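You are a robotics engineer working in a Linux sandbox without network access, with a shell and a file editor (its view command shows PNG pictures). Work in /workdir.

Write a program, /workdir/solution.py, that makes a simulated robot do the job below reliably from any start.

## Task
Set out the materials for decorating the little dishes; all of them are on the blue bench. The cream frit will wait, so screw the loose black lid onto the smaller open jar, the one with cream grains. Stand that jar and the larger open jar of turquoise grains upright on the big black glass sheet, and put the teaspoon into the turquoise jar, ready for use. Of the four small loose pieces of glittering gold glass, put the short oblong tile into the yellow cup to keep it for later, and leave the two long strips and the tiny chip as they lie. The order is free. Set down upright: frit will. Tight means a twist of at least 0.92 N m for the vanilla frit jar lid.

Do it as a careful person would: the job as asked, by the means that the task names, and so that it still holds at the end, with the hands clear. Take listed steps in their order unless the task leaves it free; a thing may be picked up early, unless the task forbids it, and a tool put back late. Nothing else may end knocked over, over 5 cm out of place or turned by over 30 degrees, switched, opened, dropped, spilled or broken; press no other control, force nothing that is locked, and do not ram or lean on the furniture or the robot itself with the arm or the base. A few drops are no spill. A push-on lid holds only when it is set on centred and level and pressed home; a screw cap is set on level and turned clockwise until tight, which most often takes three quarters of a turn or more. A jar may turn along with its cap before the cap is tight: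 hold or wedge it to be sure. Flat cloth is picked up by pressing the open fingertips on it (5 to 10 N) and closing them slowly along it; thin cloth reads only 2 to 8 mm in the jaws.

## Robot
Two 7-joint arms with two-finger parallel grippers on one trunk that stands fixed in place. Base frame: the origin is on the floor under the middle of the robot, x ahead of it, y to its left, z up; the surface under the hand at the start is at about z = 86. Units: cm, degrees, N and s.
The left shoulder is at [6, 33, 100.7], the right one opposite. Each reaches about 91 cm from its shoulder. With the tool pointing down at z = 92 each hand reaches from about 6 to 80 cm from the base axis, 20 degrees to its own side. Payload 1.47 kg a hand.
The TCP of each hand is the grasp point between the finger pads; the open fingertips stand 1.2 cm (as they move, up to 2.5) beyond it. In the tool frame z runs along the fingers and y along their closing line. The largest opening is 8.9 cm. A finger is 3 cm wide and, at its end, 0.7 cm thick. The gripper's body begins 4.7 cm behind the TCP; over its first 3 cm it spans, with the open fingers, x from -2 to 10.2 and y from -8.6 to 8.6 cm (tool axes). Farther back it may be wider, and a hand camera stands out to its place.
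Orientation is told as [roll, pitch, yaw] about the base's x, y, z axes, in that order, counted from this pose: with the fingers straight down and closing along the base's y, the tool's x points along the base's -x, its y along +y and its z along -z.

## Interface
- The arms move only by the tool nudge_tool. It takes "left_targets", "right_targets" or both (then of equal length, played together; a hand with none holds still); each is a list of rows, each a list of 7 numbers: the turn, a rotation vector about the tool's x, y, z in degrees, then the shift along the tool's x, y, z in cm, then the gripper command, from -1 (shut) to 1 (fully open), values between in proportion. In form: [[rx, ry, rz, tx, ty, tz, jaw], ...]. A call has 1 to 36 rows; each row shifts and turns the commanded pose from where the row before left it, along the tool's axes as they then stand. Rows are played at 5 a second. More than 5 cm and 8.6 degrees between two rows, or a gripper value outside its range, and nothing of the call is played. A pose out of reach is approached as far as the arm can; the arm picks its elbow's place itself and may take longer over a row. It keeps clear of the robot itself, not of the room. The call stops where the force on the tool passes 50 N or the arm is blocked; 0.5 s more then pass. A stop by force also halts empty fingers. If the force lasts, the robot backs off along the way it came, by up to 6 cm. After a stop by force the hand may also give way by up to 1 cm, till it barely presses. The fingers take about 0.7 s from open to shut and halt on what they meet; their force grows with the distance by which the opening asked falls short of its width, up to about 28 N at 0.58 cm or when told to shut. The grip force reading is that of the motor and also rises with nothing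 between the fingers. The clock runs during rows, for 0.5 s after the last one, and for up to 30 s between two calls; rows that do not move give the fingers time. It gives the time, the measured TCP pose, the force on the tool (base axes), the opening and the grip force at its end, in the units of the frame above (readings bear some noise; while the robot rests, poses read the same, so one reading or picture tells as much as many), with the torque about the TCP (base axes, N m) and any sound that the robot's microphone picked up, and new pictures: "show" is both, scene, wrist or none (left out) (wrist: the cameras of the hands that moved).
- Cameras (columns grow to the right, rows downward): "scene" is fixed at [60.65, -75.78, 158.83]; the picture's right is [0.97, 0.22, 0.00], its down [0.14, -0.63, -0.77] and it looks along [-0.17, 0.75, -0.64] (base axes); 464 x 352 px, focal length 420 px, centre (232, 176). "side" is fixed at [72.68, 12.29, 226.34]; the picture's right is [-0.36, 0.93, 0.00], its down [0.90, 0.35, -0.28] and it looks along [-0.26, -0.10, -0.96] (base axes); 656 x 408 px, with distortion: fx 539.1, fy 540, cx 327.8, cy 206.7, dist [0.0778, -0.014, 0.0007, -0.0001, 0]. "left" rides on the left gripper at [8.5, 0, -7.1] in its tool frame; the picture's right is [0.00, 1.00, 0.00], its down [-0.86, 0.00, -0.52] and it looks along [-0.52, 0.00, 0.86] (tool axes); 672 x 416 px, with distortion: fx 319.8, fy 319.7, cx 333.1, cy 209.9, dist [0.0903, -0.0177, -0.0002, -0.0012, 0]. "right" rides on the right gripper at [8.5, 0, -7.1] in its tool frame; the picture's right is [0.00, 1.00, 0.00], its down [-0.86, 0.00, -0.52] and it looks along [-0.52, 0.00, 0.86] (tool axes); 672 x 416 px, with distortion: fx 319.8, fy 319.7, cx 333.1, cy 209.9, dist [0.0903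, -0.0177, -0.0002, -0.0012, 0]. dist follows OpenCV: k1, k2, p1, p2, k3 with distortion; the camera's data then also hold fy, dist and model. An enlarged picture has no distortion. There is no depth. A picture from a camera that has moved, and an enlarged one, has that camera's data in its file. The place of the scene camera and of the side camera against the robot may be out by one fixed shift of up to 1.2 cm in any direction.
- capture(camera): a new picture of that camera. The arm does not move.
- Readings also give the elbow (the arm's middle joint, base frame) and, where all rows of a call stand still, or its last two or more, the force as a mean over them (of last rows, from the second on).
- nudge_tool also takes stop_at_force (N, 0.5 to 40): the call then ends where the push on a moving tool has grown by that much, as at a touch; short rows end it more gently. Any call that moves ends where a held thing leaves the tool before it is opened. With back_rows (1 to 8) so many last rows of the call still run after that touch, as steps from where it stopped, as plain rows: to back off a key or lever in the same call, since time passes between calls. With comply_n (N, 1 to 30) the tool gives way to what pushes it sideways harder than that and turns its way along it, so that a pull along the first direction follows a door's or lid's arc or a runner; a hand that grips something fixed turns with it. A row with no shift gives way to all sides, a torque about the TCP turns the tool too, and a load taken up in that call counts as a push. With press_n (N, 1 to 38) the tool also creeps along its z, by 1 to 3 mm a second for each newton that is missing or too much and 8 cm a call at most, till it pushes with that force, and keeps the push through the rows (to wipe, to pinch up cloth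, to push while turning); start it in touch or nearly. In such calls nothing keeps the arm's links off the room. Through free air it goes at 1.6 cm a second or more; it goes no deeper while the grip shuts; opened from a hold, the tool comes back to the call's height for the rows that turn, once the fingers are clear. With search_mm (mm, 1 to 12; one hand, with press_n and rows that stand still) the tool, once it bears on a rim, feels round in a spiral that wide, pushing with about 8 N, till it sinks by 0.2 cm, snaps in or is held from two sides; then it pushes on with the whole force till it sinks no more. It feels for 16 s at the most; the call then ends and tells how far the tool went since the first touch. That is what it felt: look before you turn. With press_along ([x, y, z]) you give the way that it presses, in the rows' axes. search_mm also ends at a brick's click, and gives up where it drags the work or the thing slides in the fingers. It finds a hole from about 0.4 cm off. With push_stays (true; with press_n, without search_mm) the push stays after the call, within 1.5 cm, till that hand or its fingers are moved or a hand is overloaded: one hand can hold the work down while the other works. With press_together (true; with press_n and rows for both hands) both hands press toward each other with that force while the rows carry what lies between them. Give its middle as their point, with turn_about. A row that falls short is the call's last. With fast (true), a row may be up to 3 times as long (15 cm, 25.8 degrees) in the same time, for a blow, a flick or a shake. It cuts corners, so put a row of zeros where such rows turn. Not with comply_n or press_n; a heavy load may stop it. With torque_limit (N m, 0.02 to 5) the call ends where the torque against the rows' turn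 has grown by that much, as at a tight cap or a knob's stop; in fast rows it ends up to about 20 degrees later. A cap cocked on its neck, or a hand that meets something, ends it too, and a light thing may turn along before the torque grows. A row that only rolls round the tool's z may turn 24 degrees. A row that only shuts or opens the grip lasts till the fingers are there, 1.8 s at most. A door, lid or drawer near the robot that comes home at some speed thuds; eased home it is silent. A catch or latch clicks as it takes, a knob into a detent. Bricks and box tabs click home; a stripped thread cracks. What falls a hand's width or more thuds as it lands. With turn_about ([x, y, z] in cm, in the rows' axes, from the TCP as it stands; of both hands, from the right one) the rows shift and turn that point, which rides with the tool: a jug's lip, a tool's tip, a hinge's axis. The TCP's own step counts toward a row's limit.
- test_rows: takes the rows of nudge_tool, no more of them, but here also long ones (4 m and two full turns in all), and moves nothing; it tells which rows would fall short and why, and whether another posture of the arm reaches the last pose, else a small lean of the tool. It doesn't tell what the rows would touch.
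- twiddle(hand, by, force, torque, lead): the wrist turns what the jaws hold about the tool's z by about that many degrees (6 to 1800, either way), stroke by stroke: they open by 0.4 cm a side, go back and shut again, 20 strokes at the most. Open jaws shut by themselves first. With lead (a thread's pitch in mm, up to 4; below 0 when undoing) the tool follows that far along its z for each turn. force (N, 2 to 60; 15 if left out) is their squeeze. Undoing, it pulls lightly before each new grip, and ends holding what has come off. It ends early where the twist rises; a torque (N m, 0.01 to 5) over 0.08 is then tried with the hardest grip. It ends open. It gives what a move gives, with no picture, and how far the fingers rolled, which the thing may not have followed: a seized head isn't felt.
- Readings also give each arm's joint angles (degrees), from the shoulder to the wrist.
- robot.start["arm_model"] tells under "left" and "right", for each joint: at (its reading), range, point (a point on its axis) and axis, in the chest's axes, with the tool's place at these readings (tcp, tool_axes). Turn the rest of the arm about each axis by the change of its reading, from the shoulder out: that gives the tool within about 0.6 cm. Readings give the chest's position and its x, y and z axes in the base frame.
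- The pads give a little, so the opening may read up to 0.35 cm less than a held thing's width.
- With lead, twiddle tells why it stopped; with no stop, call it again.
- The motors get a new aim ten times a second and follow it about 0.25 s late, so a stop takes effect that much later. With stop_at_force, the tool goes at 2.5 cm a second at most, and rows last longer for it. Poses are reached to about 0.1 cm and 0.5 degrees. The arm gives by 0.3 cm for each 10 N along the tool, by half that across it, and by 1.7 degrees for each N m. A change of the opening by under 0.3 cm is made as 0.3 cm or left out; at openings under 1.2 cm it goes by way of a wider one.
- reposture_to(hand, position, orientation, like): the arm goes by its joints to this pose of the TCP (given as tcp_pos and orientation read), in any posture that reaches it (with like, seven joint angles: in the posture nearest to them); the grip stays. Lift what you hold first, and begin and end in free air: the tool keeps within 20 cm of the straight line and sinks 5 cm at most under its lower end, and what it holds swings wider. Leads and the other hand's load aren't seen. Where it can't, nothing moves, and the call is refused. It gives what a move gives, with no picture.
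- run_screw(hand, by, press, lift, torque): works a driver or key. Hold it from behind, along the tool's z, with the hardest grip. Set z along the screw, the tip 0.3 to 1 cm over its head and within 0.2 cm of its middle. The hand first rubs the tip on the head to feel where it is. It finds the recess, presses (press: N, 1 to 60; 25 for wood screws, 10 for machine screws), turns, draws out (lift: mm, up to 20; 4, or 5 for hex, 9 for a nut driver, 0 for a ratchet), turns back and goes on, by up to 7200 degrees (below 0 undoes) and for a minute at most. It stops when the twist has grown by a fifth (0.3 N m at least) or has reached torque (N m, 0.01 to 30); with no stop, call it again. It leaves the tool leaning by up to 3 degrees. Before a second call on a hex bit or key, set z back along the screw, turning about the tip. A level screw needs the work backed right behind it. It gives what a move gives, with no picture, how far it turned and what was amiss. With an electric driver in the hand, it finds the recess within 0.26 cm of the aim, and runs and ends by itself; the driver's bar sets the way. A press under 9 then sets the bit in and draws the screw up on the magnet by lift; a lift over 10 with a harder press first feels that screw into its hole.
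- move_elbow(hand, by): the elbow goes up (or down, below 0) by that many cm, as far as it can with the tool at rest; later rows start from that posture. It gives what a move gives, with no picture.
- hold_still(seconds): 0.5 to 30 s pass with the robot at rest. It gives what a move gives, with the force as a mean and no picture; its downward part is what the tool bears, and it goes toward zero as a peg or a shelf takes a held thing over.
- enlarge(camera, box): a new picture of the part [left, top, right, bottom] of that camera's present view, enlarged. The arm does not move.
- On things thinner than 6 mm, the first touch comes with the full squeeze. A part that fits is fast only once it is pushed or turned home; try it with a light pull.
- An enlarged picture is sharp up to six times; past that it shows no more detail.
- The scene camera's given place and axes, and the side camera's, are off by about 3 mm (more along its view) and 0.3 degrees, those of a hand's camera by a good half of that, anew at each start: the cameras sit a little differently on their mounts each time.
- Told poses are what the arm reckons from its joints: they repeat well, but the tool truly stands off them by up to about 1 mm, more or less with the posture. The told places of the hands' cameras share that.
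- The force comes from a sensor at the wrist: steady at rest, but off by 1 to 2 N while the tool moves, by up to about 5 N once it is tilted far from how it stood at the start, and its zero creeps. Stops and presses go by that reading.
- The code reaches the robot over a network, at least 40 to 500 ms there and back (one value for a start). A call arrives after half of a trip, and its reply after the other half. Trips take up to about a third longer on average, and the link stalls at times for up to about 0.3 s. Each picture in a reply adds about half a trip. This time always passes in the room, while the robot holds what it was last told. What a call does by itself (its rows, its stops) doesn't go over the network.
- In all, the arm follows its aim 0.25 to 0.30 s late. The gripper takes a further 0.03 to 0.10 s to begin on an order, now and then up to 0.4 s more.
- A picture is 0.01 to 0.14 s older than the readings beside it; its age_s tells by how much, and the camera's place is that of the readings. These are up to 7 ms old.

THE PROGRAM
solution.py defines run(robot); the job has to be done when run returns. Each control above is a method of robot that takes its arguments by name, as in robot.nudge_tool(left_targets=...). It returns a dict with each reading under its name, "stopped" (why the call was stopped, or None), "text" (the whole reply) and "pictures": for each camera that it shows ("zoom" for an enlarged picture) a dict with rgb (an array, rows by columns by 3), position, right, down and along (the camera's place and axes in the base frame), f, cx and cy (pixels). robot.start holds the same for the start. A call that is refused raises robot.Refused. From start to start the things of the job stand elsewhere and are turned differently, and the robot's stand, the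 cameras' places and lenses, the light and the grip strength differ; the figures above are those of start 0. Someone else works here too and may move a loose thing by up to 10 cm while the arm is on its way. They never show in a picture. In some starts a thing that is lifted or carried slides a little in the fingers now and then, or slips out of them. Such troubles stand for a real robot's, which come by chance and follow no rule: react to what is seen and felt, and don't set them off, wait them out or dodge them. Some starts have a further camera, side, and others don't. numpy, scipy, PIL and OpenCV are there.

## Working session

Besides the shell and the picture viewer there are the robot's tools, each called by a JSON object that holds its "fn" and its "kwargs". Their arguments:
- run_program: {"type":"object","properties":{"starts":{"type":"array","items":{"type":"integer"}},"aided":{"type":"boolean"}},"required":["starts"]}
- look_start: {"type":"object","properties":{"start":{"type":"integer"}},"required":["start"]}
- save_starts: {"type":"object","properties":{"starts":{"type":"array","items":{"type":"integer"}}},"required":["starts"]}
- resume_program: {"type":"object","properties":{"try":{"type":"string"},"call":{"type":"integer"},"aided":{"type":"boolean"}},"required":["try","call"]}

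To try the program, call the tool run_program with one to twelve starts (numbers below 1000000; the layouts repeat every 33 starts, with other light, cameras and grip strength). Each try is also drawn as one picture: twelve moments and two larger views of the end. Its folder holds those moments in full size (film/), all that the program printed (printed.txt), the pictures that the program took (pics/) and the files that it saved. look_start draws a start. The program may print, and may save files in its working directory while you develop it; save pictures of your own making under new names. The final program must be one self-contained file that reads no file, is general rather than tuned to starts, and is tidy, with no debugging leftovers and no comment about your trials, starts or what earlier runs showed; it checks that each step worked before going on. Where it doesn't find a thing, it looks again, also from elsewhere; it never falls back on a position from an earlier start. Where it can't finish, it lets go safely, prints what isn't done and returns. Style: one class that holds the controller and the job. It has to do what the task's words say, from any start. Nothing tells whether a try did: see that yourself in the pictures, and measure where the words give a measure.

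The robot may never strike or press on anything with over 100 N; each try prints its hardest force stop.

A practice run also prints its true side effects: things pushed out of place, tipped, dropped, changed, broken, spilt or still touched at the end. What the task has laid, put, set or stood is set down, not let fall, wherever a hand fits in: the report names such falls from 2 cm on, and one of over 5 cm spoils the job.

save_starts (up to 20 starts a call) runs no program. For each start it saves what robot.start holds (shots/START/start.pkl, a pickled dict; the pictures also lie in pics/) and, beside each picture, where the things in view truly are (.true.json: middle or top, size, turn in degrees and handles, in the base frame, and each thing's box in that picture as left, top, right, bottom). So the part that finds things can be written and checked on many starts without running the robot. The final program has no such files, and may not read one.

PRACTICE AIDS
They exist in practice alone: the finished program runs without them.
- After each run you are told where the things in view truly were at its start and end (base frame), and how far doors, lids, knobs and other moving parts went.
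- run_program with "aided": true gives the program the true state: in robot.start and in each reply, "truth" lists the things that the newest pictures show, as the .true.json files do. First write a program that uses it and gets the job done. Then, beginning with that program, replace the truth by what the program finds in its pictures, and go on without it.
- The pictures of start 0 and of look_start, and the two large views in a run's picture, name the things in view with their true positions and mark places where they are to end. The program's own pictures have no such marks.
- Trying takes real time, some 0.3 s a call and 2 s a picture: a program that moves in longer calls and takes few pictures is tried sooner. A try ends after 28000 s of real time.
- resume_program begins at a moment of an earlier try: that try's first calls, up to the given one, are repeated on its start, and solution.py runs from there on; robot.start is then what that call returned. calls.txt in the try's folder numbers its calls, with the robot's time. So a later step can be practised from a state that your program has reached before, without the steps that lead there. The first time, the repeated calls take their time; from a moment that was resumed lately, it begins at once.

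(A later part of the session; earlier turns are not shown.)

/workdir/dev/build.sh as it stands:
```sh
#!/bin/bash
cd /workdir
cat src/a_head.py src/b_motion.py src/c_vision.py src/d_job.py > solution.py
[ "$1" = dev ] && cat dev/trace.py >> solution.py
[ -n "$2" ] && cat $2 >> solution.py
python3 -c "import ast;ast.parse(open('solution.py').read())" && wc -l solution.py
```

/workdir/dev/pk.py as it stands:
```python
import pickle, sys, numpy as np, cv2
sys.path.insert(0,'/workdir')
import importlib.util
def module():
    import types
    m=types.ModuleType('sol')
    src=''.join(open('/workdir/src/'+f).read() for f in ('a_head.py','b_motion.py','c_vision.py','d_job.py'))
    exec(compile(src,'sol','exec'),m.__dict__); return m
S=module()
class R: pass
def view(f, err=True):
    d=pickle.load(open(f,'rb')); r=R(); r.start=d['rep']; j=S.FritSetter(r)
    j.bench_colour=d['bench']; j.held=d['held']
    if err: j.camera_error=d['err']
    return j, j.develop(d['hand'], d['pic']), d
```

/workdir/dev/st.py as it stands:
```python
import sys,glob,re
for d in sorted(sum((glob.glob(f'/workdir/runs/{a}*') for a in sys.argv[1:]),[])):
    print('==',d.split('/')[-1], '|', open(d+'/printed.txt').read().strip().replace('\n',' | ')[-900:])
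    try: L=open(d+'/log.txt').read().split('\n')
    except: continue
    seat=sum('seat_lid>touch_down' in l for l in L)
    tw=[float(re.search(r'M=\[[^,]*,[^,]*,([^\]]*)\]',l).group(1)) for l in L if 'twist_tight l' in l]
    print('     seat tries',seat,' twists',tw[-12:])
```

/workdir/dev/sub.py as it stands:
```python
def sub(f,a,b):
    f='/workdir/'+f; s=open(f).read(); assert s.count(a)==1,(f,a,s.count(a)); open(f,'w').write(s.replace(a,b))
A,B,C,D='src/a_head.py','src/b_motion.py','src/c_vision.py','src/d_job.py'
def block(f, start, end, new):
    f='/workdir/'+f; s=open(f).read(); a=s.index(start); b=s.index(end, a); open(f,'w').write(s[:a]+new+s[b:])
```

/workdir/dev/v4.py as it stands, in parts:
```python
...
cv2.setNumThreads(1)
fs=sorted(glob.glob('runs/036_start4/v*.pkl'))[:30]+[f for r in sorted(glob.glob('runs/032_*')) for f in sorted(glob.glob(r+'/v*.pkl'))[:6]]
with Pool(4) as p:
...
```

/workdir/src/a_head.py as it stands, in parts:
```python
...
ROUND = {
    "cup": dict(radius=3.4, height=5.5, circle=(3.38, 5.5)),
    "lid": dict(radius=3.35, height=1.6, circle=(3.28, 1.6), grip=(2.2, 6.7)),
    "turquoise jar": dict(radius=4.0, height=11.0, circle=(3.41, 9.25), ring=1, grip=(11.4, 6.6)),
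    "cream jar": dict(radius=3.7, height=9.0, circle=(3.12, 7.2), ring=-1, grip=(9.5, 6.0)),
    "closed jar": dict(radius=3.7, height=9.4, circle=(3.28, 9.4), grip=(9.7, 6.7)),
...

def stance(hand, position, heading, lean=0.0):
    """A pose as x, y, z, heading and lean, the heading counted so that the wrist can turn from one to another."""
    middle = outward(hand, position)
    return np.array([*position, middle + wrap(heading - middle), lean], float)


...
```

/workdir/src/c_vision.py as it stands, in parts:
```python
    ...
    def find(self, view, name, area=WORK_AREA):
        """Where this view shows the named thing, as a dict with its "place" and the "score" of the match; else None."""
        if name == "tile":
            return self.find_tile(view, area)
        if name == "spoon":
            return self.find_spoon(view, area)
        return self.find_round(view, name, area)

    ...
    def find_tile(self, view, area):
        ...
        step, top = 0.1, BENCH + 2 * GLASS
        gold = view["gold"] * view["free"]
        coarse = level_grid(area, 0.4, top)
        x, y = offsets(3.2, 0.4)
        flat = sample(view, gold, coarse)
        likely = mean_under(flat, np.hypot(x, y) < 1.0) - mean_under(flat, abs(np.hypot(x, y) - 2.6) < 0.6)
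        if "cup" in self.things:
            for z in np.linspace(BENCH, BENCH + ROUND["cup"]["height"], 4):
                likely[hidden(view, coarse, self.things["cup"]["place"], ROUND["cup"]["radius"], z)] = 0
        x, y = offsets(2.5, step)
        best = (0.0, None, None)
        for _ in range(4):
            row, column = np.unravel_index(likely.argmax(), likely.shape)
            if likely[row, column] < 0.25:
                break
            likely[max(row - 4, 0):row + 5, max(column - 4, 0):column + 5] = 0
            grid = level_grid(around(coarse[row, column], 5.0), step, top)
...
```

```bash
cd /workdir; cat > /tmp/t.py <<'E'
import sys,glob; sys.path.insert(0,'dev')
from pk import *
for f in sorted(glob.glob('runs/036_start4/v*.pkl')):
    j,v,d=view(f); a=j.find(v,'tile')
    if a:
        c=j.find(v,'cup'); j.things['cup']=dict(place=np.array([39.7,39.8])); b=j.find(v,'tile')
        print(f[-13:],np.round(v['position']),np.round(a['place'],1),round(a['score'],2),'->',b and np.round(b['place'],1), c and round(c['score'],2))
E
python3 /tmp/t.py
```

```text
002_right.pkl [ 30. -68. 127.] [66.2  5.7] 0.75 -> [66.2  5.7] None
v015_left.pkl [ 45.   9. 129.] [42.3 43.2] 0.63 -> None None
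v026_left.pkl [ 45.   9. 129.] [42.2 42.5] 0.66 -> None None
v035_left.pkl [ 45.   9. 129.] [42.2 44. ] 0.66 -> None None
v041_left.pkl [ 45.   9. 129.] [42.3 44. ] 0.68 -> None None
v045_left.pkl [ 45.   9. 129.] [41.9 44. ] 0.78 -> None None
v072_left.pkl [ 45.   9. 129.] [41.9 43.3] 0.77 -> [41.9 43.3] None
v084_left.pkl [ 45.   9. 129.] [41.7 43.7] 0.64 -> [41.7 43.8] None
v094_left.pkl [ 45.  10. 129.] [42.  43.5] 0.71 -> [42.  43.5] None
v101_left.pkl [ 45.  10. 129.] [42.1 43.2] 0.71 -> [42.1 43.2] None
v105_left.pkl [ 45.  10. 129.] [42.  44.2] 0.75 -> [42.  44.2] None
```

```bash
cd /workdir; cat > /tmp/e.py <<'E'
import sys; sys.path.insert(0,'dev')
from sub import *
sub(C,'''self.things["cup"]["place"], ROUND["cup"]["radius"], z)] = 0''','''self.things["cup"]["place"], ROUND["cup"]["radius"] + 0.9, z)] = 0''')
E
python3 /tmp/e.py; python3 /tmp/t.py; cat dev/fuzz.py | head -120
```

```text
002_right.pkl [ 30. -68. 127.] [66.2  5.7] 0.75 -> [66.2  5.7] None
v015_left.pkl [ 45.   9. 129.] [42.3 43.2] 0.63 -> None None
v026_left.pkl [ 45.   9. 129.] [42.2 42.5] 0.66 -> None None
v035_left.pkl [ 45.   9. 129.] [42.2 44. ] 0.66 -> None None
v041_left.pkl [ 45.   9. 129.] [42.3 44. ] 0.68 -> None None
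v045_left.pkl [ 45.   9. 129.] [41.9 44. ] 0.78 -> None None
v072_left.pkl [ 45.   9. 129.] [41.9 43.3] 0.77 -> None None
v084_left.pkl [ 45.   9. 129.] [41.7 43.7] 0.64 -> None None
v094_left.pkl [ 45.  10. 129.] [42.  43.5] 0.71 -> None None
v101_left.pkl [ 45.  10. 129.] [42.1 43.2] 0.71 -> None None
v105_left.pkl [ 45.  10. 129.] [42.  44.2] 0.75 -> None None
"""Planner on random layouts with a kinematic stand-in and perfect sight."""
import sys, pickle, io, contextlib, inspect, numpy as np, cv2
sys.path.insert(0, '/workdir/dev')
from pk import S
from multiprocessing import Pool
START = pickle.load(open('/workdir/shots/1/start.pkl', 'rb'))
class Rb:
    start = START
    class Refused(Exception): pass
def layout(seed, grow=3.0, gap=9.6):
    r = np.random.default_rng(seed)
    off = np.array([r.choice([0, 0, 0, 5]), r.choice([-5, 0, 5])], float)
    box = {'cup': (28, 57, 3, 52), 'cream jar': (28, 48, -17, 18), 'turquoise jar': (28.5, 48, -36, -3), 'spoon': (27, 50, -52, -8)}
    while True:
        W = {'lid': dict(place=np.array([41., 14.])), 'tile': dict(place=np.array([66.3, 13.7]), heading=-123.)}
        for n, (a, b, c, d) in box.items():
            W[n] = dict(place=np.array([r.uniform(a, b + (grow if n == 'cup' else 0)), r.uniform(c - grow, d + grow)]))
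        W['spoon']['heading'] = r.uniform(-180, 180)
        R = [n for n in W if n not in ('tile', 'spoon')]
        pts = W['spoon']['place'] + np.linspace(-7, 7, 8)[:, None] * S.unit(W['spoon']['heading'])[:2]
        if any(S.apart(W[a]['place'], W[b]['place']) < gap + (0.8 if 'turquoise jar' in (a, b) else 0) for a in R for b in R if a < b): continue
        if any(np.linalg.norm(pts - W[a]['place'], axis=1).min() < 7.0 for a in R): continue
        if pts[:, 0].min() < 23.5 or (pts[:, 0] > 50.5).any(): continue
        if W['cup']['place'][0] > 48 and W['cup']['place'][1] < 23.5: continue
        for t in W.values(): t['place'] = t['place'] + off
        return W, off
class Fake(S.FritSetter):
    def __init__(s, W, off):
        s.cur = None; s.W = W; s.off = off; s.notes = []; s.inside = set()
        super().__init__(Rb)
        s.cur = {h: S.FritSetter.now(s, h) for h in S.SIDE}; s.w = dict.fromkeys(S.SIDE, S.OPEN); s.rel = {}
        s.reading = dict(START)
    def pose(s, h): return S.FritSetter.pose(s, h) if s.cur is None else (s.cur[h][:3].copy(), S.aim(*s.cur[h][3:]))
    def now(s, h): return s.cur[h].copy()
    def width(s, h): return s.w[h]
    def gripping(s, h): return s.w[h] > s.opening[h] + 0.01
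    def wrench(s, h):
        return np.array([[0, 0, -2. * (s.who() == 'start_lid')], [0, 0, 0]])
    def who(s, skip=('play', 'move', 'rest', 'touch_down', 'who', 'wrench', 'set_jaws', 'flag')):
        f = sys._getframe(1)
        while f.f_code.co_name in skip: f = f.f_back
        return f.f_code.co_name
    def flag(s, what):
        f = sys._getframe(1); c = []
        while f.f_code.co_name != 'run': c.append(f.f_code.co_name); f = f.f_back
        s.notes.append(what + ' in ' + '>'.join([x for x in c[::-1] if x not in ('play', 'move', 'rest')]))
    def play(s, h, st, **kw):
        if not st: return False
        bad = [p for p in st if not S.arm_allows(h, p, -0.5, wrist=177) and p[4] < 70]
        if bad: s.flag('reach len %.1f wrist %.0f' % (S.arm_length(h, bad[0]), bad[0][3] - S.outward(h, bad[0])))
        keep = s.things; s.things = {n: t for n, t in s.W.items() if n not in s.inside}
        for name in list(s.things):
            g = s.room(h, st[::2], ignored=[n for n in s.things if n != name])
            if g < 0 and not (min(S.apart(p, s.W[name]['place']) for p in (st[0], st[-1])) < (13 if 'spoon' in s.rel.get(h, [''])[0] or name == 'spoon' or s.who() == 'put_spoon' else 5.5 if st[-1][4] > 70 else 2)):
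                s.flag('hit %s %.1f' % (name, g))
        s.things = keep
        s.cur[h] = np.array(st[-1], float); s.aimed[h] = s.pose(h)
        if h in s.rel:
            n, d = s.rel[h]; s.W[n]['place'] = (s.cur[h][:3] + S.aim(*s.cur[h][3:]) @ d)[:2]
        s.check_hold(h); return False
    def set_jaws(s, h, o):
        s.opening[h] = o
        if h in s.rel and o > s.w[h]:
            n = s.rel.pop(h)[0]
            if n == 'tile' and S.apart(s.W[n]['place'], s.W['cup']['place']) < 2: s.inside.add(n)
            if n == 'spoon' and s.cur[h][4] < -40: s.inside.add(n)
            if n == 'lid' and S.apart(s.W[n]['place'], s.W['cream jar']['place']) < 1: s.W.pop('lid'); s.W['closed jar'] = s.W.pop('cream jar')
        s.w[h] = 7.4 if s.who() == 'hold_jar' and o == 0 else o
    def grasp(s, h, name, width, points, *a):
        s.w[h] = width; s.opening[h] = 0
        p, ax = s.pose(h); s.rel[h] = (name, (S.at(s.W[name]['place'], p[2]) - p) @ ax)
        s.held[h] = dict(name=name, width=width, points=np.array(points), low=s.now(h))
    def touch_down(s, h, depth, **kw):
        who = s.who(); by = {'land': 1.6, 'keep_tile': None, 'put_spoon': None if depth == 3.0 else 2.9, 'seat_lid': 1.5, 'start_lid': 0.8}.get(who, 0)
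        if by == 0: by = s.cur[h][2] - s.held[h]['low'][2]
        s.play(h, S.between(s.now(h), S.raised(s.now(h), -(by or depth)), 1.0)); return by and s.cur[h][2]
    def reposture(s, h, pose, like): s.cur[h] = pose.copy(); s.aimed[h] = s.pose(h)
    def lift_elbow(s, h): pass
    def unwind(s, h): pass
    def twist_tight(s, h, pose, stroke):
        s.w[h] = 6.7; s.play(h, S.between(pose, pose - [0, 0, 0, stroke, 0], 1)); s.twist = 1.2; s.w[h] = s.opening[h] = 7.9
    def develop(s, h, pic): return s.look(h)
    def look(s, h):
        z = np.zeros((4, 4), np.float32)
        return dict(START['pictures']['left'], **{'black': z, 'free': z, 'not bench': z, 'gold': z})
    def find(s, v, n, area=S.WORK_AREA):
        if n in s.W and n not in s.inside:
            p = s.W[n]['place']
            if area[0] < p[0] < area[1] and area[2] < p[1] < area[3]: return dict(s.W[n], place=p.copy(), score=1.0)
    def fit_circle(s, v, n, c, least): return s.find(v, n)
    def shows_tile_in(s, c): return 'tile' in s.inside
    def shows_handle_in(s, c): return 'spoon' in s.inside
    def clear_of_gold(s, t, o): return 0.7 * S.unit(t['heading'] + 180), 0.3
    def bare_ground(s, v, ground):
        g = S.level_grid(S.WORK_AREA, 0.3, 0)[..., :2]; x, y = np.moveaxis(g - s.off, 2, 0)
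        box = lambda cx, cy, a, b: (abs(x - cx) < a / 2) & (abs(y - cy) < b / 2)
        sheet = box(66.4, -0.7, 27.7, 40.1)
        m = (sheet & ~box(77.6, -12.9, 20, 28)) if ground == 'sheet' else ((x > 22) & ~sheet & ~box(58.5, -33.5, 10, 10) & ~box(58.5, -45.5, 10, 10) & ~box(58.5, -57.5, 10, 10) & ~box(70, 50, 30, 30))
        for *p, r, top in s.obstacles(()): m &= np.linalg.norm(g - p, axis=2) > r + 1
        s.seen_as[ground] = s.seen_as[ground] | m; s.seen_as['gold'] = box(65.5, 12.6, 9, 7)
        return super().bare_ground(v, ground)
def one(seed):
    W, off = layout(seed); first = {n: (t['place'].round(0).tolist(), round(t.get('heading', 0))) for n, t in W.items() if n != 'tile'}
    j = Fake(W, off); out = io.StringIO()
    with contextlib.redirect_stdout(out): j.run()
    return seed, first, out.getvalue().strip().split('\n'), j.notes
if __name__ == '__main__':
    seeds = range(int(sys.argv[1]), int(sys.argv[2])) if len(sys.argv) == 3 else map(int, sys.argv[1].split(','))
    cv2.setNumThreads(1); n = bad = 0
    with Pool(4) as p:
        for seed, first, out, notes in p.imap(one, seeds):
            n += 1; bad += out[-1] != 'The job is done.'
            if len(out) > 1 or notes:
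                print(seed, ' '.join('%s%s%s' % (k[:4], v[0], v[1] or '') for k, v in first.items()).replace('.0', '').replace(', ', ','))
                for l in list(dict.fromkeys(out + notes))[:5]:
                    if l != 'The job is done.': print('     ', l[:170])
    print(n, 'layouts,', bad, 'failed')
```

```bash
cd /workdir; python3 dev/fuzz.py 2000 2120 | tail -15; dev/build.sh dev
```

```text
120 layouts, 0 failed
1413 solution.py
```

{"fn": "run_program", "kwargs": {"starts": [156,157,158,159,160,161,163,164,165,166,167,168]}}

```text
start 156: the program ran to its end; ended at 370 s after 155 calls; force stops 0; side effects: none; picture: runs/037_start156/film.png
truly, at the start (base frame, cm): dichroic glass tile middle [71.3, 13.7, 86.4], turned -123.0 degrees; frit cup middle [52.9, 37.4, 88.8], turned 172.0 degrees; vanilla frit jar middle [43.5, -1.8, 90.5], turned 133.0 degrees; big black glass sheet middle [71.4, -0.7, 86.1], turned -90.0 degrees; turquoise frit jar middle [40.8, -18.8, 91.5], turned 101.0 degrees; teaspoon middle [42.7, -37.0, 86.7], turned 16.0 degrees; vanilla frit jar lid middle [46.0, 14.0, 86.8], turned -90.0 degrees
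truly, at the end (base frame, cm): dichroic glass tile middle [52.8, 37.2, 86.5], turned -124.0 degrees; frit cup middle [52.9, 37.5, 88.8], turned 173.0 degrees; vanilla frit jar middle [64.3, 5.0, 90.8], turned 14.0 degrees; big black glass sheet middle [71.4, -0.7, 86.1], turned -90.0 degrees; turquoise frit jar middle [64.0, -14.6, 91.8], turned 100.0 degrees; teaspoon middle [62.7, -12.5, 95.4], turned -35.0 degrees; vanilla frit jar lid middle [64.3, 5.0, 94.9], turned -105.0 degrees; wide dichroic glass strip middle [68.5, 12.9, 86.4], turned 129.0 degrees; small dichroic glass chip middle [71.3, 11.7, 86.4], turned 166.0 degrees; thin dichroic glass strip middle [72.5, 11.5, 86.4], turned 45.0 degrees; big white glass sheet middle [82.6, -12.9, 86.4], turned -90.0 degrees; long clear glass sheet middle [90.9, 20.7, 86.4], turned 53.0 degrees; narrow glue brush middle [97.5, 0.1, 86.4], turned -92.0 degrees; fused white glass blank middle [62.2, -70.5, 86.3], turned -92.0 degrees; black glass square middle [63.5, -57.5, 86.1], turned -89.0 degrees; wide wash brush middle [101.5, 12.1, 86.4], turned -88.0 degrees
The job is done.

start 157: the program ran to its end; ended at 657 s after 275 calls; force stops 0; side effects: none; picture: runs/037_start157/film.png
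truly, at the start (base frame, cm): dichroic glass tile middle [66.3, 18.7, 86.4], turned -123.0 degrees; frit cup middle [44.2, 48.4, 88.8], turned 61.0 degrees; vanilla frit jar middle [38.1, 3.0, 90.5], turned -157.0 degrees; big black glass sheet middle [66.4, 4.3, 86.1], turned -90.0 degrees; turquoise frit jar middle [34.8, -15.5, 91.5], turned -21.0 degrees; teaspoon middle [43.8, -30.6, 86.7], turned 119.0 degrees; vanilla frit jar lid middle [41.0, 19.0, 86.8], turned -90.0 degrees; wide dichroic glass strip middle [63.5, 17.9, 86.4], turned 129.0 degrees; small dichroic glass chip middle [66.3, 16.7, 86.4], turned 166.0 degrees
truly, at the end (base frame, cm): dichroic glass tile middle [44.4, 48.3, 86.5], turned 158.0 degrees; frit cup middle [44.1, 48.3, 88.8], turned 53.0 degrees; vanilla frit jar middle [59.1, 9.7, 90.8], turned 101.0 degrees; big black glass sheet middle [66.4, 4.3, 86.1], turned -90.0 degrees; turquoise frit jar middle [58.5, -10.3, 91.8], turned -21.0 degrees; teaspoon middle [59.0, -12.2, 95.1], turned 107.0 degrees; vanilla frit jar lid middle [59.1, 9.7, 94.9], turned -94.0 degrees; wide dichroic glass strip middle [63.5, 17.9, 86.4], turned 129.0 degrees; small dichroic glass chip middle [66.3, 16.7, 86.4], turned 166.0 degrees; thin dichroic glass strip middle [67.5, 16.5, 86.4], turned 45.0 degrees; big white glass sheet middle [77.6, -7.9, 86.4], turned -90.0 degrees; long clear glass sheet middle [85.9, 25.7, 86.4], turned 53.0 degrees; narrow glue brush middle [92.5, 5.1, 86.4], turned -92.0 degrees; fused white glass blank middle [57.2, -65.5, 86.3], turned -92.0 degrees; black glass square middle [58.5, -52.5, 86.1], turned -89.0 degrees; kiln door middle [70.2, -86.9, 114.5], turned to 0.0 degrees (shut 0.0, open 110.0)
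truly, parts that move: kiln door turns from 0 (shut) to 110 (open) degrees: 0 at the start, 0 to 0 on the way, 0 at the end
Setback in keep_tile: the tile slipped out of the fingers
Setback in start_lid: the lid slid in the fingers
The job is done.

start 158: the program ran to its end; ended at 354 s after 155 calls; force stops 0; side effects: none; picture: runs/037_start158/film.png
truly, at the start (base frame, cm): dichroic glass tile middle [71.3, 13.7, 86.4], turned -123.0 degrees; frit cup middle [46.1, 36.5, 88.8], turned -117.0 degrees; vanilla frit jar middle [50.5, 0.6, 90.5], turned 44.0 degrees; big black glass sheet middle [71.4, -0.7, 86.1], turned -90.0 degrees; turquoise frit jar middle [37.3, -14.3, 91.5], turned -69.0 degrees; teaspoon middle [51.7, -50.9, 86.7], turned -73.0 degrees; vanilla frit jar lid middle [46.0, 14.0, 86.8], turned -90.0 degrees
truly, at the end (base frame, cm): dichroic glass tile middle [46.1, 36.4, 86.5], turned -125.0 degrees; frit cup middle [46.2, 36.7, 88.8], turned -118.0 degrees; vanilla frit jar middle [64.4, 3.7, 90.8], turned -42.0 degrees; big black glass sheet middle [71.4, -0.7, 86.1], turned -90.0 degrees; turquoise frit jar middle [64.2, -14.5, 91.8], turned -69.0 degrees; teaspoon middle [63.6, -13.0, 94.5], turned -75.0 degrees; vanilla frit jar lid middle [64.4, 3.7, 94.9], turned -74.0 degrees; wide dichroic glass strip middle [68.5, 12.9, 86.4], turned 129.0 degrees; small dichroic glass chip middle [71.3, 11.7, 86.4], turned 166.0 degrees; thin dichroic glass strip middle [72.5, 11.5, 86.4], turned 45.0 degrees; big white glass sheet middle [82.6, -12.9, 86.4], turned -90.0 degrees; long clear glass sheet middle [90.9, 20.7, 86.4], turned 53.0 degrees; narrow glue brush middle [97.5, 0.1, 86.4],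 turned -92.0 degrees; white glass square middle [63.5, -33.5, 86.1], turned -88.0 degrees; fused white glass blank middle [62.2, -70.5, 86.3], turned -92.0 degrees; black glass square middle [63.5, -57.5, 86.1], turned -89.0 degrees
truly, parts that move: kiln power switch turns from -13 (shut) to 13 (open) degrees: -13 at the start, -13 to -13 on the way, -13 at the end; kiln programme dial turns from -50 (shut) to 50 (open) degrees: -50 at the start, -50 to -50 on the way, -50 at the end; kitchen scale tare button slides from 0 (shut) to 2 (open) mm: -0 at the start, -0 to -0 on the way, -0 at the end
The job is done.

start 159: the program ran to its end; ended at 430 s after 192 calls; force stops 0; side effects: none; picture: runs/037_start159/film.png
truly, at the start (base frame, cm): dichroic glass tile middle [66.3, 13.7, 86.4], turned -123.0 degrees; frit cup middle [30.4, 16.3, 88.8], turned 150.0 degrees; vanilla frit jar middle [34.8, 3.9, 90.5], turned -101.0 degrees; big black glass sheet middle [66.4, -0.7, 86.1], turned -90.0 degrees; turquoise frit jar middle [42.1, -15.5, 91.5], turned -130.0 degrees; teaspoon middle [38.3, -35.1, 86.7], turned 115.0 degrees; vanilla frit jar lid middle [41.0, 14.0, 86.8], turned -90.0 degrees
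truly, at the end (base frame, cm): dichroic glass tile middle [29.8, 16.3, 86.5], turned -117.0 degrees; frit cup middle [30.4, 16.6, 88.8], turned 151.0 degrees; vanilla frit jar middle [59.4, 0.9, 90.8], turned -170.0 degrees; big black glass sheet middle [66.4, -0.7, 86.1], turned -90.0 degrees; turquoise frit jar middle [58.7, -15.0, 91.8], turned -130.0 degrees; teaspoon middle [60.1, -16.6, 95.5], turned 132.0 degrees; vanilla frit jar lid middle [59.4, 0.9, 94.9], turned 17.0 degrees; wide dichroic glass strip middle [63.5, 12.9, 86.4], turned 129.0 degrees; small dichroic glass chip middle [66.3, 11.7, 86.4], turned 166.0 degrees; thin dichroic glass strip middle [67.5, 11.5, 86.4], turned 45.0 degrees; big white glass sheet middle [77.6, -12.9, 86.4], turned -90.0 degrees; long clear glass sheet middle [85.9, 20.7, 86.4], turned 53.0 degrees; narrow glue brush middle [92.5, 0.1, 86.4], turned -92.0 degrees; white glass square middle [58.5, -33.5, 86.1], turned -88.0 degrees; fused white glass blank middle [57.2, -70.5, 86.3], turned -92.0 degrees; black glass square middle [58.5, -57.5, 86.1], turned -89.0 degrees
Setback in put_spoon: the spoon slipped out of the fingers
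Setback in put_spoon: the spoon slipped out of the fingers
The job is done.

start 160: the program ran to its end; ended at 355 s after 153 calls; force stops 0; side effects: none; picture: runs/037_start160/film.png
truly, at the start (base frame, cm): dichroic glass tile middle [66.3, 13.7, 86.4], turned -123.0 degrees; frit cup middle [47.9, 3.0, 88.8], turned -25.0 degrees; vanilla frit jar middle [28.8, 11.8, 90.5], turned -57.0 degrees; big black glass sheet middle [66.4, -0.7, 86.1], turned -90.0 degrees; turquoise frit jar middle [47.3, -19.7, 91.5], turned 83.0 degrees; teaspoon middle [34.1, -16.8, 86.7], turned -59.0 degrees; vanilla frit jar lid middle [41.0, 14.0, 86.8], turned -90.0 degrees
truly, at the end (base frame, cm): dichroic glass tile middle [47.9, 2.7, 86.5], turned -125.0 degrees; frit cup middle [48.0, 3.0, 88.8], turned -25.0 degrees; vanilla frit jar middle [60.8, 5.8, 90.8], turned -140.0 degrees; big black glass sheet middle [66.4, -0.7, 86.1], turned -90.0 degrees; turquoise frit jar middle [59.3, -11.8, 91.8], turned 83.0 degrees; teaspoon middle [58.6, -10.2, 94.7], turned -67.0 degrees; vanilla frit jar lid middle [60.8, 5.8, 94.9], turned -26.0 degrees; wide dichroic glass strip middle [63.5, 12.9, 86.4], turned 129.0 degrees; small dichroic glass chip middle [66.3, 11.7, 86.4], turned 166.0 degrees; thin dichroic glass strip middle [67.5, 11.5, 86.4], turned 45.0 degrees; big white glass sheet middle [77.6, -12.9, 86.4], turned -90.0 degrees; long clear glass sheet middle [85.9, 20.7, 86.4], turned 53.0 degrees; narrow glue brush middle [92.5, 0.1, 86.4], turned -92.0 degrees; fused white glass blank middle [57.2, -70.5, 86.3], turned -92.0 degrees; black glass square middle [58.5, -57.5, 86.1], turned -89.0 degrees; wide wash brush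 middle [96.5, 12.1, 86.4], turned -88.0 degrees
truly, parts that move: kiln power switch turns from -13 (shut) to 13 (open) degrees: -13 at the start, -13 to -13 on the way, -13 at the end
The job is done.

start 161: the program ran to its end; ended at 484 s after 211 calls; force stops 0; side effects: none; picture: runs/037_start161/film.png
truly, at the start (base frame, cm): dichroic glass tile middle [66.3, 18.7, 86.4], turned -123.0 degrees; frit cup middle [40.7, 52.7, 88.8], turned 36.0 degrees; vanilla frit jar middle [45.3, 1.6, 90.5], turned 129.0 degrees; big black glass sheet middle [66.4, 4.3, 86.1], turned -90.0 degrees; turquoise frit jar middle [47.4, -13.2, 91.5], turned -18.0 degrees; teaspoon middle [37.4, -19.0, 86.7], turned -92.0 degrees; vanilla frit jar lid middle [41.0, 19.0, 86.8], turned -90.0 degrees; white glass square middle [58.5, -28.5, 86.1], turned -88.0 degrees
truly, at the end (base frame, cm): dichroic glass tile middle [40.7, 53.1, 86.5], turned -131.0 degrees; frit cup middle [40.4, 52.7, 88.8], turned 36.0 degrees; vanilla frit jar middle [59.0, 11.6, 90.8], turned 15.0 degrees; big black glass sheet middle [66.4, 4.3, 86.1], turned -90.0 degrees; turquoise frit jar middle [59.6, -2.9, 91.8], turned -18.0 degrees; teaspoon middle [60.0, -1.2, 94.7], turned -108.0 degrees; vanilla frit jar lid middle [59.0, 11.6, 94.9], turned -113.0 degrees; wide dichroic glass strip middle [63.5, 17.9, 86.4], turned 129.0 degrees; thin dichroic glass strip middle [67.5, 16.5, 86.4], turned 45.0 degrees; big white glass sheet middle [77.6, -7.9, 86.4], turned -90.0 degrees; long clear glass sheet middle [85.9, 25.7, 86.4], turned 53.0 degrees; fused white glass blank middle [57.2, -65.5, 86.3], turned -92.0 degrees; narrow glue brush middle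 [92.5, 5.1, 86.4], turned -92.0 degrees; black glass square middle [58.5, -52.5, 86.1], turned -89.0 degrees; kiln door middle [70.1, -86.9, 114.5], turned to 0.0 degrees (shut 0.0, open 110.0); kiln power switch middle [67.3, -73.5, 92.6], turned to -13.0 degrees (shut -13.0, open 13.0)
truly, parts that move: kiln door turns from 0 (shut) to 110 (open) degrees: 0 at the start, 0 to 0 on the way, 0 at the end; kiln power switch turns from -13 (shut) to 13 (open) degrees: -13 at the start, -13 to -13 on the way, -13 at the end
Setback in keep_tile: the tile slipped out of the fingers
Setback in start_lid: the lid slid in the fingers
The job is done.

start 163: the program ran to its end; ended at 512 s after 182 calls; force stops 0; side effects: none; picture: runs/037_start163/film.png
truly, at the start (base frame, cm): dichroic glass tile middle [71.3, 8.7, 86.4], turned -123.0 degrees; frit cup middle [37.1, 36.4, 88.8], turned 82.0 degrees; vanilla frit jar middle [34.9, -18.1, 90.5], turned -59.0 degrees; big black glass sheet middle [71.4, -5.7, 86.1], turned -90.0 degrees; turquoise frit jar middle [51.3, -22.1, 91.5], turned 46.0 degrees; teaspoon middle [39.4, -38.9, 86.7], turned -9.0 degrees; vanilla frit jar lid middle [46.0, 9.0, 86.8], turned -90.0 degrees
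truly, at the end (base frame, cm): dichroic glass tile middle [37.7, 37.2, 86.5], turned -124.0 degrees; frit cup middle [37.3, 36.6, 88.8], turned 82.0 degrees; vanilla frit jar middle [64.1, 1.5, 90.8], turned -143.0 degrees; big black glass sheet middle [71.4, -5.7, 86.1], turned -90.0 degrees; turquoise frit jar middle [64.1, -15.1, 91.8], turned 50.0 degrees; teaspoon middle [63.5, -13.0, 95.4], turned -69.0 degrees; vanilla frit jar lid middle [64.1, 1.5, 94.9], turned -72.0 degrees; wide dichroic glass strip middle [68.5, 7.9, 86.4], turned 129.0 degrees; small dichroic glass chip middle [71.3, 6.7, 86.4], turned 166.0 degrees; thin dichroic glass strip middle [72.5, 6.5, 86.4], turned 45.0 degrees; big white glass sheet middle [82.6, -17.9, 86.4], turned -90.0 degrees; long clear glass sheet middle [90.9, 15.7, 86.4], turned 53.0 degrees; narrow glue brush middle [97.5, -4.9, 86.4], turned -92.0 degrees; black glass square middle [63.5, -62.5, 86.1], turned -89.0 degrees; fused white glass blank middle [62.2, -75.5, 86.3], turned -92.0 degrees
Setback in keep_tile: the tile slipped out of the fingers
Setback in stand_turquoise: the right hand was stopped: stopped in row 5 (right hand): the force on the tool changed by as much as was asked; the commanded pose now lies on the row's line, as far along as the tool got
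The job is done.

start 164: the program ran to its end; ended at 452 s after 192 calls; force stops 0; side effects: none; picture: runs/037_start164/film.png
truly, at the start (base frame, cm): dichroic glass tile middle [66.3, 18.7, 86.4], turned -123.0 degrees; frit cup middle [37.9, 38.3, 88.8], turned -60.0 degrees; vanilla frit jar middle [47.2, 8.8, 90.5], turned 165.0 degrees; big black glass sheet middle [66.4, 4.3, 86.1], turned -90.0 degrees; turquoise frit jar middle [42.5, -6.5, 91.5], turned -167.0 degrees; teaspoon middle [30.3, -16.6, 86.7], turned 73.0 degrees; vanilla frit jar lid middle [41.0, 19.0, 86.8], turned -90.0 degrees
truly, at the end (base frame, cm): dichroic glass tile middle [37.5, 38.7, 86.5], turned -119.0 degrees; frit cup middle [37.6, 38.6, 88.8], turned -60.0 degrees; vanilla frit jar middle [59.0, 6.7, 90.8], turned 46.0 degrees; big black glass sheet middle [66.4, 4.3, 86.1], turned -90.0 degrees; turquoise frit jar middle [58.5, -9.5, 91.8], turned -167.0 degrees; teaspoon middle [59.1, -11.4, 95.1], turned 103.0 degrees; vanilla frit jar lid middle [59.0, 6.7, 94.9], turned -103.0 degrees; wide dichroic glass strip middle [63.5, 17.9, 86.4], turned 129.0 degrees; small dichroic glass chip middle [66.3, 16.7, 86.4], turned 166.0 degrees; thin dichroic glass strip middle [67.5, 16.5, 86.4], turned 45.0 degrees; big white glass sheet middle [77.6, -7.9, 86.4], turned -90.0 degrees; long clear glass sheet middle [85.9, 25.7, 86.4], turned 53.0 degrees; narrow glue brush middle [92.5, 5.1, 86.4], turned -92.0 degrees; fused white glass blank middle [57.2, -65.5, 86.3], turned -92.0 degrees; white glass square middle [58.5, -28.5, 86.1], turned -88.0 degrees; black glass square middle [58.5, -52.5, 86.1], turned -89.0 degrees
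truly, parts that move: kiln door turns from 0 (shut) to 110 (open) degrees: 0 at the start, 0 to 0 on the way, 0 at the end; kiln power switch turns from -13 (shut) to 13 (open) degrees: -13 at the start, -13 to -13 on the way, -13 at the end
Setback in put_spoon: the spoon slipped out of the fingers
Setback in start_lid: the lid slid in the fingers
The job is done.

start 165: the program ran to its end; ended at 433 s after 154 calls; force stops 0; side effects: none; picture: runs/037_start165/film.png
truly, at the start (base frame, cm): dichroic glass tile middle [66.3, 18.7, 86.4], turned -123.0 degrees; frit cup middle [28.3, 21.7, 88.8], turned 156.0 degrees; vanilla frit jar middle [30.4, 9.9, 90.5], turned 104.0 degrees; big black glass sheet middle [66.4, 4.3, 86.1], turned -90.0 degrees; turquoise frit jar middle [39.3, -4.9, 91.5], turned 11.0 degrees; teaspoon middle [31.6, -30.6, 86.7], turned 93.0 degrees; vanilla frit jar lid middle [41.0, 19.0, 86.8], turned -90.0 degrees
truly, at the end (base frame, cm): dichroic glass tile middle [28.2, 21.5, 86.5], turned -125.0 degrees; frit cup middle [28.4, 21.8, 88.8], turned 156.0 degrees; vanilla frit jar middle [59.1, 10.4, 90.8], turned 15.0 degrees; big black glass sheet middle [66.4, 4.3, 86.1], turned -90.0 degrees; turquoise frit jar middle [58.8, -9.6, 91.8], turned 12.0 degrees; teaspoon middle [59.3, -11.4, 95.0], turned 109.0 degrees; vanilla frit jar lid middle [59.1, 10.4, 94.9], turned -80.0 degrees; wide dichroic glass strip middle [63.5, 17.9, 86.4], turned 129.0 degrees; small dichroic glass chip middle [66.3, 16.7, 86.4], turned 166.0 degrees; thin dichroic glass strip middle [67.5, 16.5, 86.4], turned 45.0 degrees; big white glass sheet middle [77.6, -7.9, 86.4], turned -90.0 degrees; long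 clear glass sheet middle [85.9, 25.7, 86.4], turned 53.0 degrees; fused white glass blank middle [57.2, -65.5, 86.3], turned -92.0 degrees; narrow glue brush middle [92.5, 5.1, 86.4], turned -92.0 degrees; black glass square middle [58.5, -52.5, 86.1], turned -89.0 degrees; kiln door middle [70.1, -86.9, 114.5], turned to 0.0 degrees (shut 0.0, open 110.0)
truly, parts that move: kiln door turns from 0 (shut) to 110 (open) degrees: 0 at the start, 0 to 0 on the way, 0 at the end; kiln power switch turns from -13 (shut) to 13 (open) degrees: -13 at the start, -13 to -13 on the way, -13 at the end
The job is done.

start 166: the program ran to its end; ended at 425 s after 177 calls; force stops 0; side effects: none; picture: runs/037_start166/film.png
truly, at the start (base frame, cm): dichroic glass tile middle [66.3, 13.7, 86.4], turned -123.0 degrees; frit cup middle [38.6, 40.0, 88.8], turned 88.0 degrees; vanilla frit jar middle [35.0, 3.8, 90.5], turned -54.0 degrees; big black glass sheet middle [66.4, -0.7, 86.1], turned -90.0 degrees; turquoise frit jar middle [40.7, -19.1, 91.5], turned 102.0 degrees; teaspoon middle [38.2, -33.1, 86.7], turned 136.0 degrees; vanilla frit jar lid middle [41.0, 14.0, 86.8], turned -90.0 degrees; wide dichroic glass strip middle [63.5, 12.9, 86.4], turned 129.0 degrees
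truly, at the end (base frame, cm): dichroic glass tile middle [39.1, 39.8, 86.5], turned -132.0 degrees; frit cup middle [38.8, 39.9, 88.8], turned 88.0 degrees; vanilla frit jar middle [59.2, 5.2, 90.8], turned -150.0 degrees; big black glass sheet middle [66.4, -0.7, 86.1], turned -90.0 degrees; turquoise frit jar middle [58.8, -14.5, 91.8], turned 102.0 degrees; teaspoon middle [59.7, -15.6, 94.4], turned 129.0 degrees; vanilla frit jar lid middle [59.2, 5.2, 94.9], turned -80.0 degrees; wide dichroic glass strip middle [63.5, 12.9, 86.4], turned 129.0 degrees; small dichroic glass chip middle [66.3, 11.7, 86.4], turned 166.0 degrees; thin dichroic glass strip middle [67.5, 11.5, 86.4], turned 45.0 degrees; big white glass sheet middle [77.6, -12.9, 86.4], turned -90.0 degrees; long clear glass sheet middle [85.9, 20.7, 86.4], turned 53.0 degrees; narrow glue brush middle [92.5, 0.1, 86.4], turned -92.0 degrees; fused white glass blank middle [57.2, -70.5, 86.3], turned -92.0 degrees; black glass square middle [58.5, -57.5, 86.1], turned -89.0 degrees; wide wash brush middle [96.5, 12.1, 86.4], turned -88.0 degrees
truly, parts that move: kiln power switch turns from -13 (shut) to 13 (open) degrees: -13 at the start, -13 to -13 on the way, -13 at the end
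Setback in put_spoon: the spoon is not seen in the jar
The job is done.

start 167: the program ran to its end; ended at 507 s after 194 calls; force stops 0; side effects: none; picture: runs/037_start167/film.png
truly, at the start (base frame, cm): dichroic glass tile middle [66.3, 13.7, 86.4], turned -123.0 degrees; frit cup middle [37.1, 24.4, 88.8], turned 83.0 degrees; vanilla frit jar middle [35.1, -5.4, 90.5], turned 14.0 degrees; big black glass sheet middle [66.4, -0.7, 86.1], turned -90.0 degrees; turquoise frit jar middle [43.4, -18.5, 91.5], turned -156.0 degrees; teaspoon middle [39.9, -37.7, 86.7], turned 58.0 degrees; vanilla frit jar lid middle [41.0, 14.0, 86.8], turned -90.0 degrees; wide dichroic glass strip middle [63.5, 12.9, 86.4], turned 129.0 degrees; small dichroic glass chip middle [66.3, 11.7, 86.4], turned 166.0 degrees; thin dichroic glass strip middle [67.5, 11.5, 86.4], turned 45.0 degrees
truly, at the end (base frame, cm): dichroic glass tile middle [36.8, 24.3, 86.5], turned -120.0 degrees; frit cup middle [36.9, 24.7, 88.8], turned 86.0 degrees; vanilla frit jar middle [59.1, 5.5, 90.8], turned -62.0 degrees; big black glass sheet middle [66.4, -0.7, 86.1], turned -90.0 degrees; turquoise frit jar middle [58.8, -14.7, 91.8], turned -156.0 degrees; teaspoon middle [59.2, -16.7, 95.1], turned 106.0 degrees; vanilla frit jar lid middle [59.1, 5.5, 94.9], turned -57.0 degrees; wide dichroic glass strip middle [63.5, 12.9, 86.4], turned 129.0 degrees; small dichroic glass chip middle [66.3, 11.7, 86.4], turned 166.0 degrees; thin dichroic glass strip middle [67.5, 11.5, 86.4], turned 45.0 degrees; big white glass sheet middle [77.6, -12.9, 86.4], turned -90.0 degrees; long clear glass sheet middle [85.9, 20.7, 86.4], turned 53.0 degrees;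 narrow glue brush middle [92.5, 0.1, 86.4], turned -92.0 degrees; fused white glass blank middle [57.2, -70.5, 86.3], turned -92.0 degrees; black glass square middle [58.5, -57.5, 86.1], turned -89.0 degrees; wide wash brush middle [96.5, 12.1, 86.4], turned -88.0 degrees
truly, parts that move: kiln power switch turns from -13 (shut) to 13 (open) degrees: -13 at the start, -13 to -13 on the way, -13 at the end
Setback in start_lid: the lid slid in the fingers
Setback in start_lid: the lid met the jar neither at its rim nor at its thread
The job is done.

start 168: the program ran to its end; ended at 344 s after 147 calls; force stops 0; side effects: none; picture: runs/037_start168/film.png
truly, at the start (base frame, cm): dichroic glass tile middle [66.3, 8.7, 86.4], turned -123.0 degrees; frit cup middle [33.0, 20.6, 88.8], turned 33.0 degrees; vanilla frit jar middle [46.2, -2.8, 90.5], turned 27.0 degrees; big black glass sheet middle [66.4, -5.7, 86.1], turned -90.0 degrees; turquoise frit jar middle [44.7, -24.6, 91.5], turned 92.0 degrees; teaspoon middle [33.5, -47.7, 86.7], turned 73.0 degrees; vanilla frit jar lid middle [41.0, 9.0, 86.8], turned -90.0 degrees
truly, at the end (base frame, cm): dichroic glass tile middle [32.6, 19.8, 86.5], turned -124.0 degrees; frit cup middle [33.0, 20.5, 88.8], turned 33.0 degrees; vanilla frit jar middle [59.3, -0.3, 90.8], turned -85.0 degrees; big black glass sheet middle [66.4, -5.7, 86.1], turned -90.0 degrees; turquoise frit jar middle [58.6, -19.8, 91.8], turned 91.0 degrees; teaspoon middle [58.8, -21.6, 95.1], turned 95.0 degrees; vanilla frit jar lid middle [59.3, -0.3, 94.9], turned -98.0 degrees; wide dichroic glass strip middle [63.5, 7.9, 86.4], turned 129.0 degrees; small dichroic glass chip middle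 [66.3, 6.7, 86.4], turned 166.0 degrees; thin dichroic glass strip middle [67.5, 6.5, 86.4], turned 45.0 degrees; big white glass sheet middle [77.6, -17.9, 86.4], turned -90.0 degrees; long clear glass sheet middle [85.9, 15.7, 86.4], turned 53.0 degrees; narrow glue brush middle [92.5, -4.9, 86.4], turned -92.0 degrees; black glass square middle [58.5, -62.5, 86.1], turned -89.0 degrees; fused white glass blank middle [57.2, -75.5, 86.3], turned -92.0 degrees; clear glass square middle [58.5, -50.5, 86.1], turned -93.0 degrees
The job is done.
```

```bash
cd /workdir; python3 dev/st.py 037 | cut -c1-170; grep -n "locate_tile>fly\|standing\|draw_tile" runs/037_*/log.txt | cut -c1-160; echo; grep -B4 -A8 -m2 "FREE HANDS" runs/037_start163/log.txt | grep -v "^  *find" | tail -16 | cut -c1-200
```

```text
== 037_start156 | The job is done.
     seat tries 2  twists [0.07, 0.04, 0.05, 0.06, 0.0, 0.05, 0.05, 0.32, 1.09, 1.19]
== 037_start157 | Setback in keep_tile: the tile slipped out of the fingers | Setback in start_lid: the lid slid in the fingers | The job is done.
     seat tries 1  twists [0.07, 0.07, 0.06, 0.05, 0.01, 0.04, 0.48, 1.11, 1.23]
== 037_start158 | The job is done.
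     seat tries 3  twists [0.09, 0.09, 0.03, 0.08, 0.01, 0.7, 1.16]
== 037_start159 | Setback in put_spoon: the spoon slipped out of the fingers | Setback in put_spoon: the spoon slipped out of the fingers | The job is done.
     seat tries 1  twists [0.04, 0.04, 0.05, 0.73, -0.01, 0.97, 1.17]
== 037_start160 | The job is done.
     seat tries 2  twists [0.05, 0.07, 0.07, 0.06, 0.0, 0.8, 1.12, 1.29]
== 037_start161 | Setback in keep_tile: the tile slipped out of the fingers | Setback in start_lid: the lid slid in the fingers | The job is done.
     seat tries 1  twists [0.05, 0.06, 0.04, 0.04, 0.0, 0.03, 0.01, 0.63, 1.05, 1.22]
== 037_start163 | Setback in keep_tile: the tile slipped out of the fingers | Setback in stand_turquoise: the right hand was stopped: stopped in row 5 (right hand): the f
     seat tries 1  twists [0.06, 0.06, 0.06, 0.0, 0.06, 0.7, 1.02, 0.95, 1.25]
== 037_start164 | Setback in put_spoon: the spoon slipped out of the fingers | Setback in start_lid: the lid slid in the fingers | The job is done.
     seat tries 2  twists [0.06, 0.07, 0.0, 0.06, 0.04, 0.97, 1.03, 0.89, 0.7, 1.03, 1.07, 1.22]
== 037_start165 | The job is done.
     seat tries 3  twists [0.01, 0.07, 0.05, 0.05, 0.0, 0.83, 0.74, 1.12, 1.3]
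== 037_start166 | Setback in put_spoon: the spoon is not seen in the jar | The job is done.
     seat tries 2  twists [0.04, 0.05, 0.03, 0.05, -0.01, 0.05, 0.82, 1.17]
== 037_start167 | Setback in start_lid: the lid slid in the fingers | Setback in start_lid: the lid met the jar neither at its rim nor at its thread | The job is done.
     seat tries 2  twists [0.06, 0.07, 0.06, 0.06, 0.01, 0.79, 1.14, 1.28]
== 037_start168 | The job is done.
     seat tries 2  twists [0.05, 0.05, 0.07, 0.07, 0.0, 0.06, 0.19, 0.7, 1.22]
runs/037_start157/log.txt:213:89 222.7 take_tile>locate_tile>fly l n23 p=[51.37,43.61,96.83] o=[0.1,-0.2,175.8] F=[-0.3,-0.1,0.1] M=[0.01,-0.06,0.0] w=2.37 g=0.

19 57.5 sight>look_at>fly l n12 p=[34.82,33.06,102.0] o=[0.1,0.0,-123.1] F=[0.4,-0.4,0.0] M=[0.05,0.06,0.0] w=2.39 g=0.0 q7=79 
20 locate>sight>look_at capture {'camera': 'left'} 
21 60.1 to_viewpoint>fly>lift_elbow l n0 p=[34.87,33.04,102.05] o=[0.0,0.0,-123.1] F=[0.2,-0.5,0.0] M=[0.07,0.02,0.0] w=2.39 g=0.0 q7=60 
--
58 167.4 take_round>grasp>set_jaws r n2 p=[51.27,-22.04,97.22] o=[0.0,-0.1,-16.9] F=[-0.3,-2.0,1.7] M=[-0.07,0.01,-0.02] w=6.63 g=28.3 q7=-149 
59 168.7 carry>take_round>grasp r n1 p=[51.27,-22.03,97.22] o=[0.0,-0.1,-16.9] F=[-0.3,-2.2,2.0] M=[-0.07,-0.02,-0.01] w=6.63 g=28.2 q7=-149 
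60 170.5 stand_turquoise>carry r n4 p=[51.26,-22.03,98.91] o=[0.1,0.0,-16.9] F=[-0.1,-0.2,-4.6] M=[0.02,-0.01,-0.01] w=6.63 g=27.9 q7=-149 
61 172.8 stand_turquoise>carry>fly r n26 p=[53.14,-21.09,98.94] o=[0.0,0.0,-16.9] F=[-0.1,-0.3,-4.5] M=[0.03,0.0,0.0] w=6.55 g=28.0 q7=-150 STOP stopped in row 5 (right hand): the force on the tool ch
FREE HANDS
62 175.2 free_hands>set_down>touch_down r n9 p=[53.21,-21.06,97.56] o=[0.1,-0.1,-16.9] F=[-0.1,-0.2,-2.5] M=[0.08,-0.06,0.0] w=6.55 g=27.4 q7=-150 STOP stopped in row 7 (right hand): the force on the 
63 176.7 set_down>release>set_jaws r n2 p=[53.23,-21.05,97.57] o=[-0.2,0.2,-16.9] F=[-0.2,-0.1,0.3] M=[0.02,-0.03,0.0] w=7.12 g=0.1 q7=-150 
64 178.9 freed>free_hands>withdraw r n6 p=[53.17,-21.06,106.99] o=[-0.2,0.2,-16.9] F=[0.0,0.1,0.0] M=[-0.01,0.01,-0.01] w=7.12 g=0.0 q7=-149 
65 180.4 take_turn>to_viewpoint>fly l n2 p=[36.03,62.0,120.03] o=[0.3,-0.1,-44.8] F=[0.3,-0.3,0.1] M=[0.04,0.04,-0.01] w=1.27 g=0.1 q7=96 
66 182.1 stand_turquoise>set_jaws r n2 p=[53.16,-21.06,106.96] o=[-0.2,0.2,-16.9] F=[-0.1,0.0,0.1] M=[0.0,-0.02,0.0] w=8.89 g=0.1 q7=-149 
67 185.1 surveys>to_viewpoint>fly r n10 p=[34.98,-11.96,127.01] o=[-0.1,0.1,0.2] F=[0.0,0.1,-0.1] M=[-0.01,-0.01,-0.01] w=8.89 g=0.1 q7=-143 
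68 stand_turquoise>free_spots>surveys capture {'camera': 'right'} 
```

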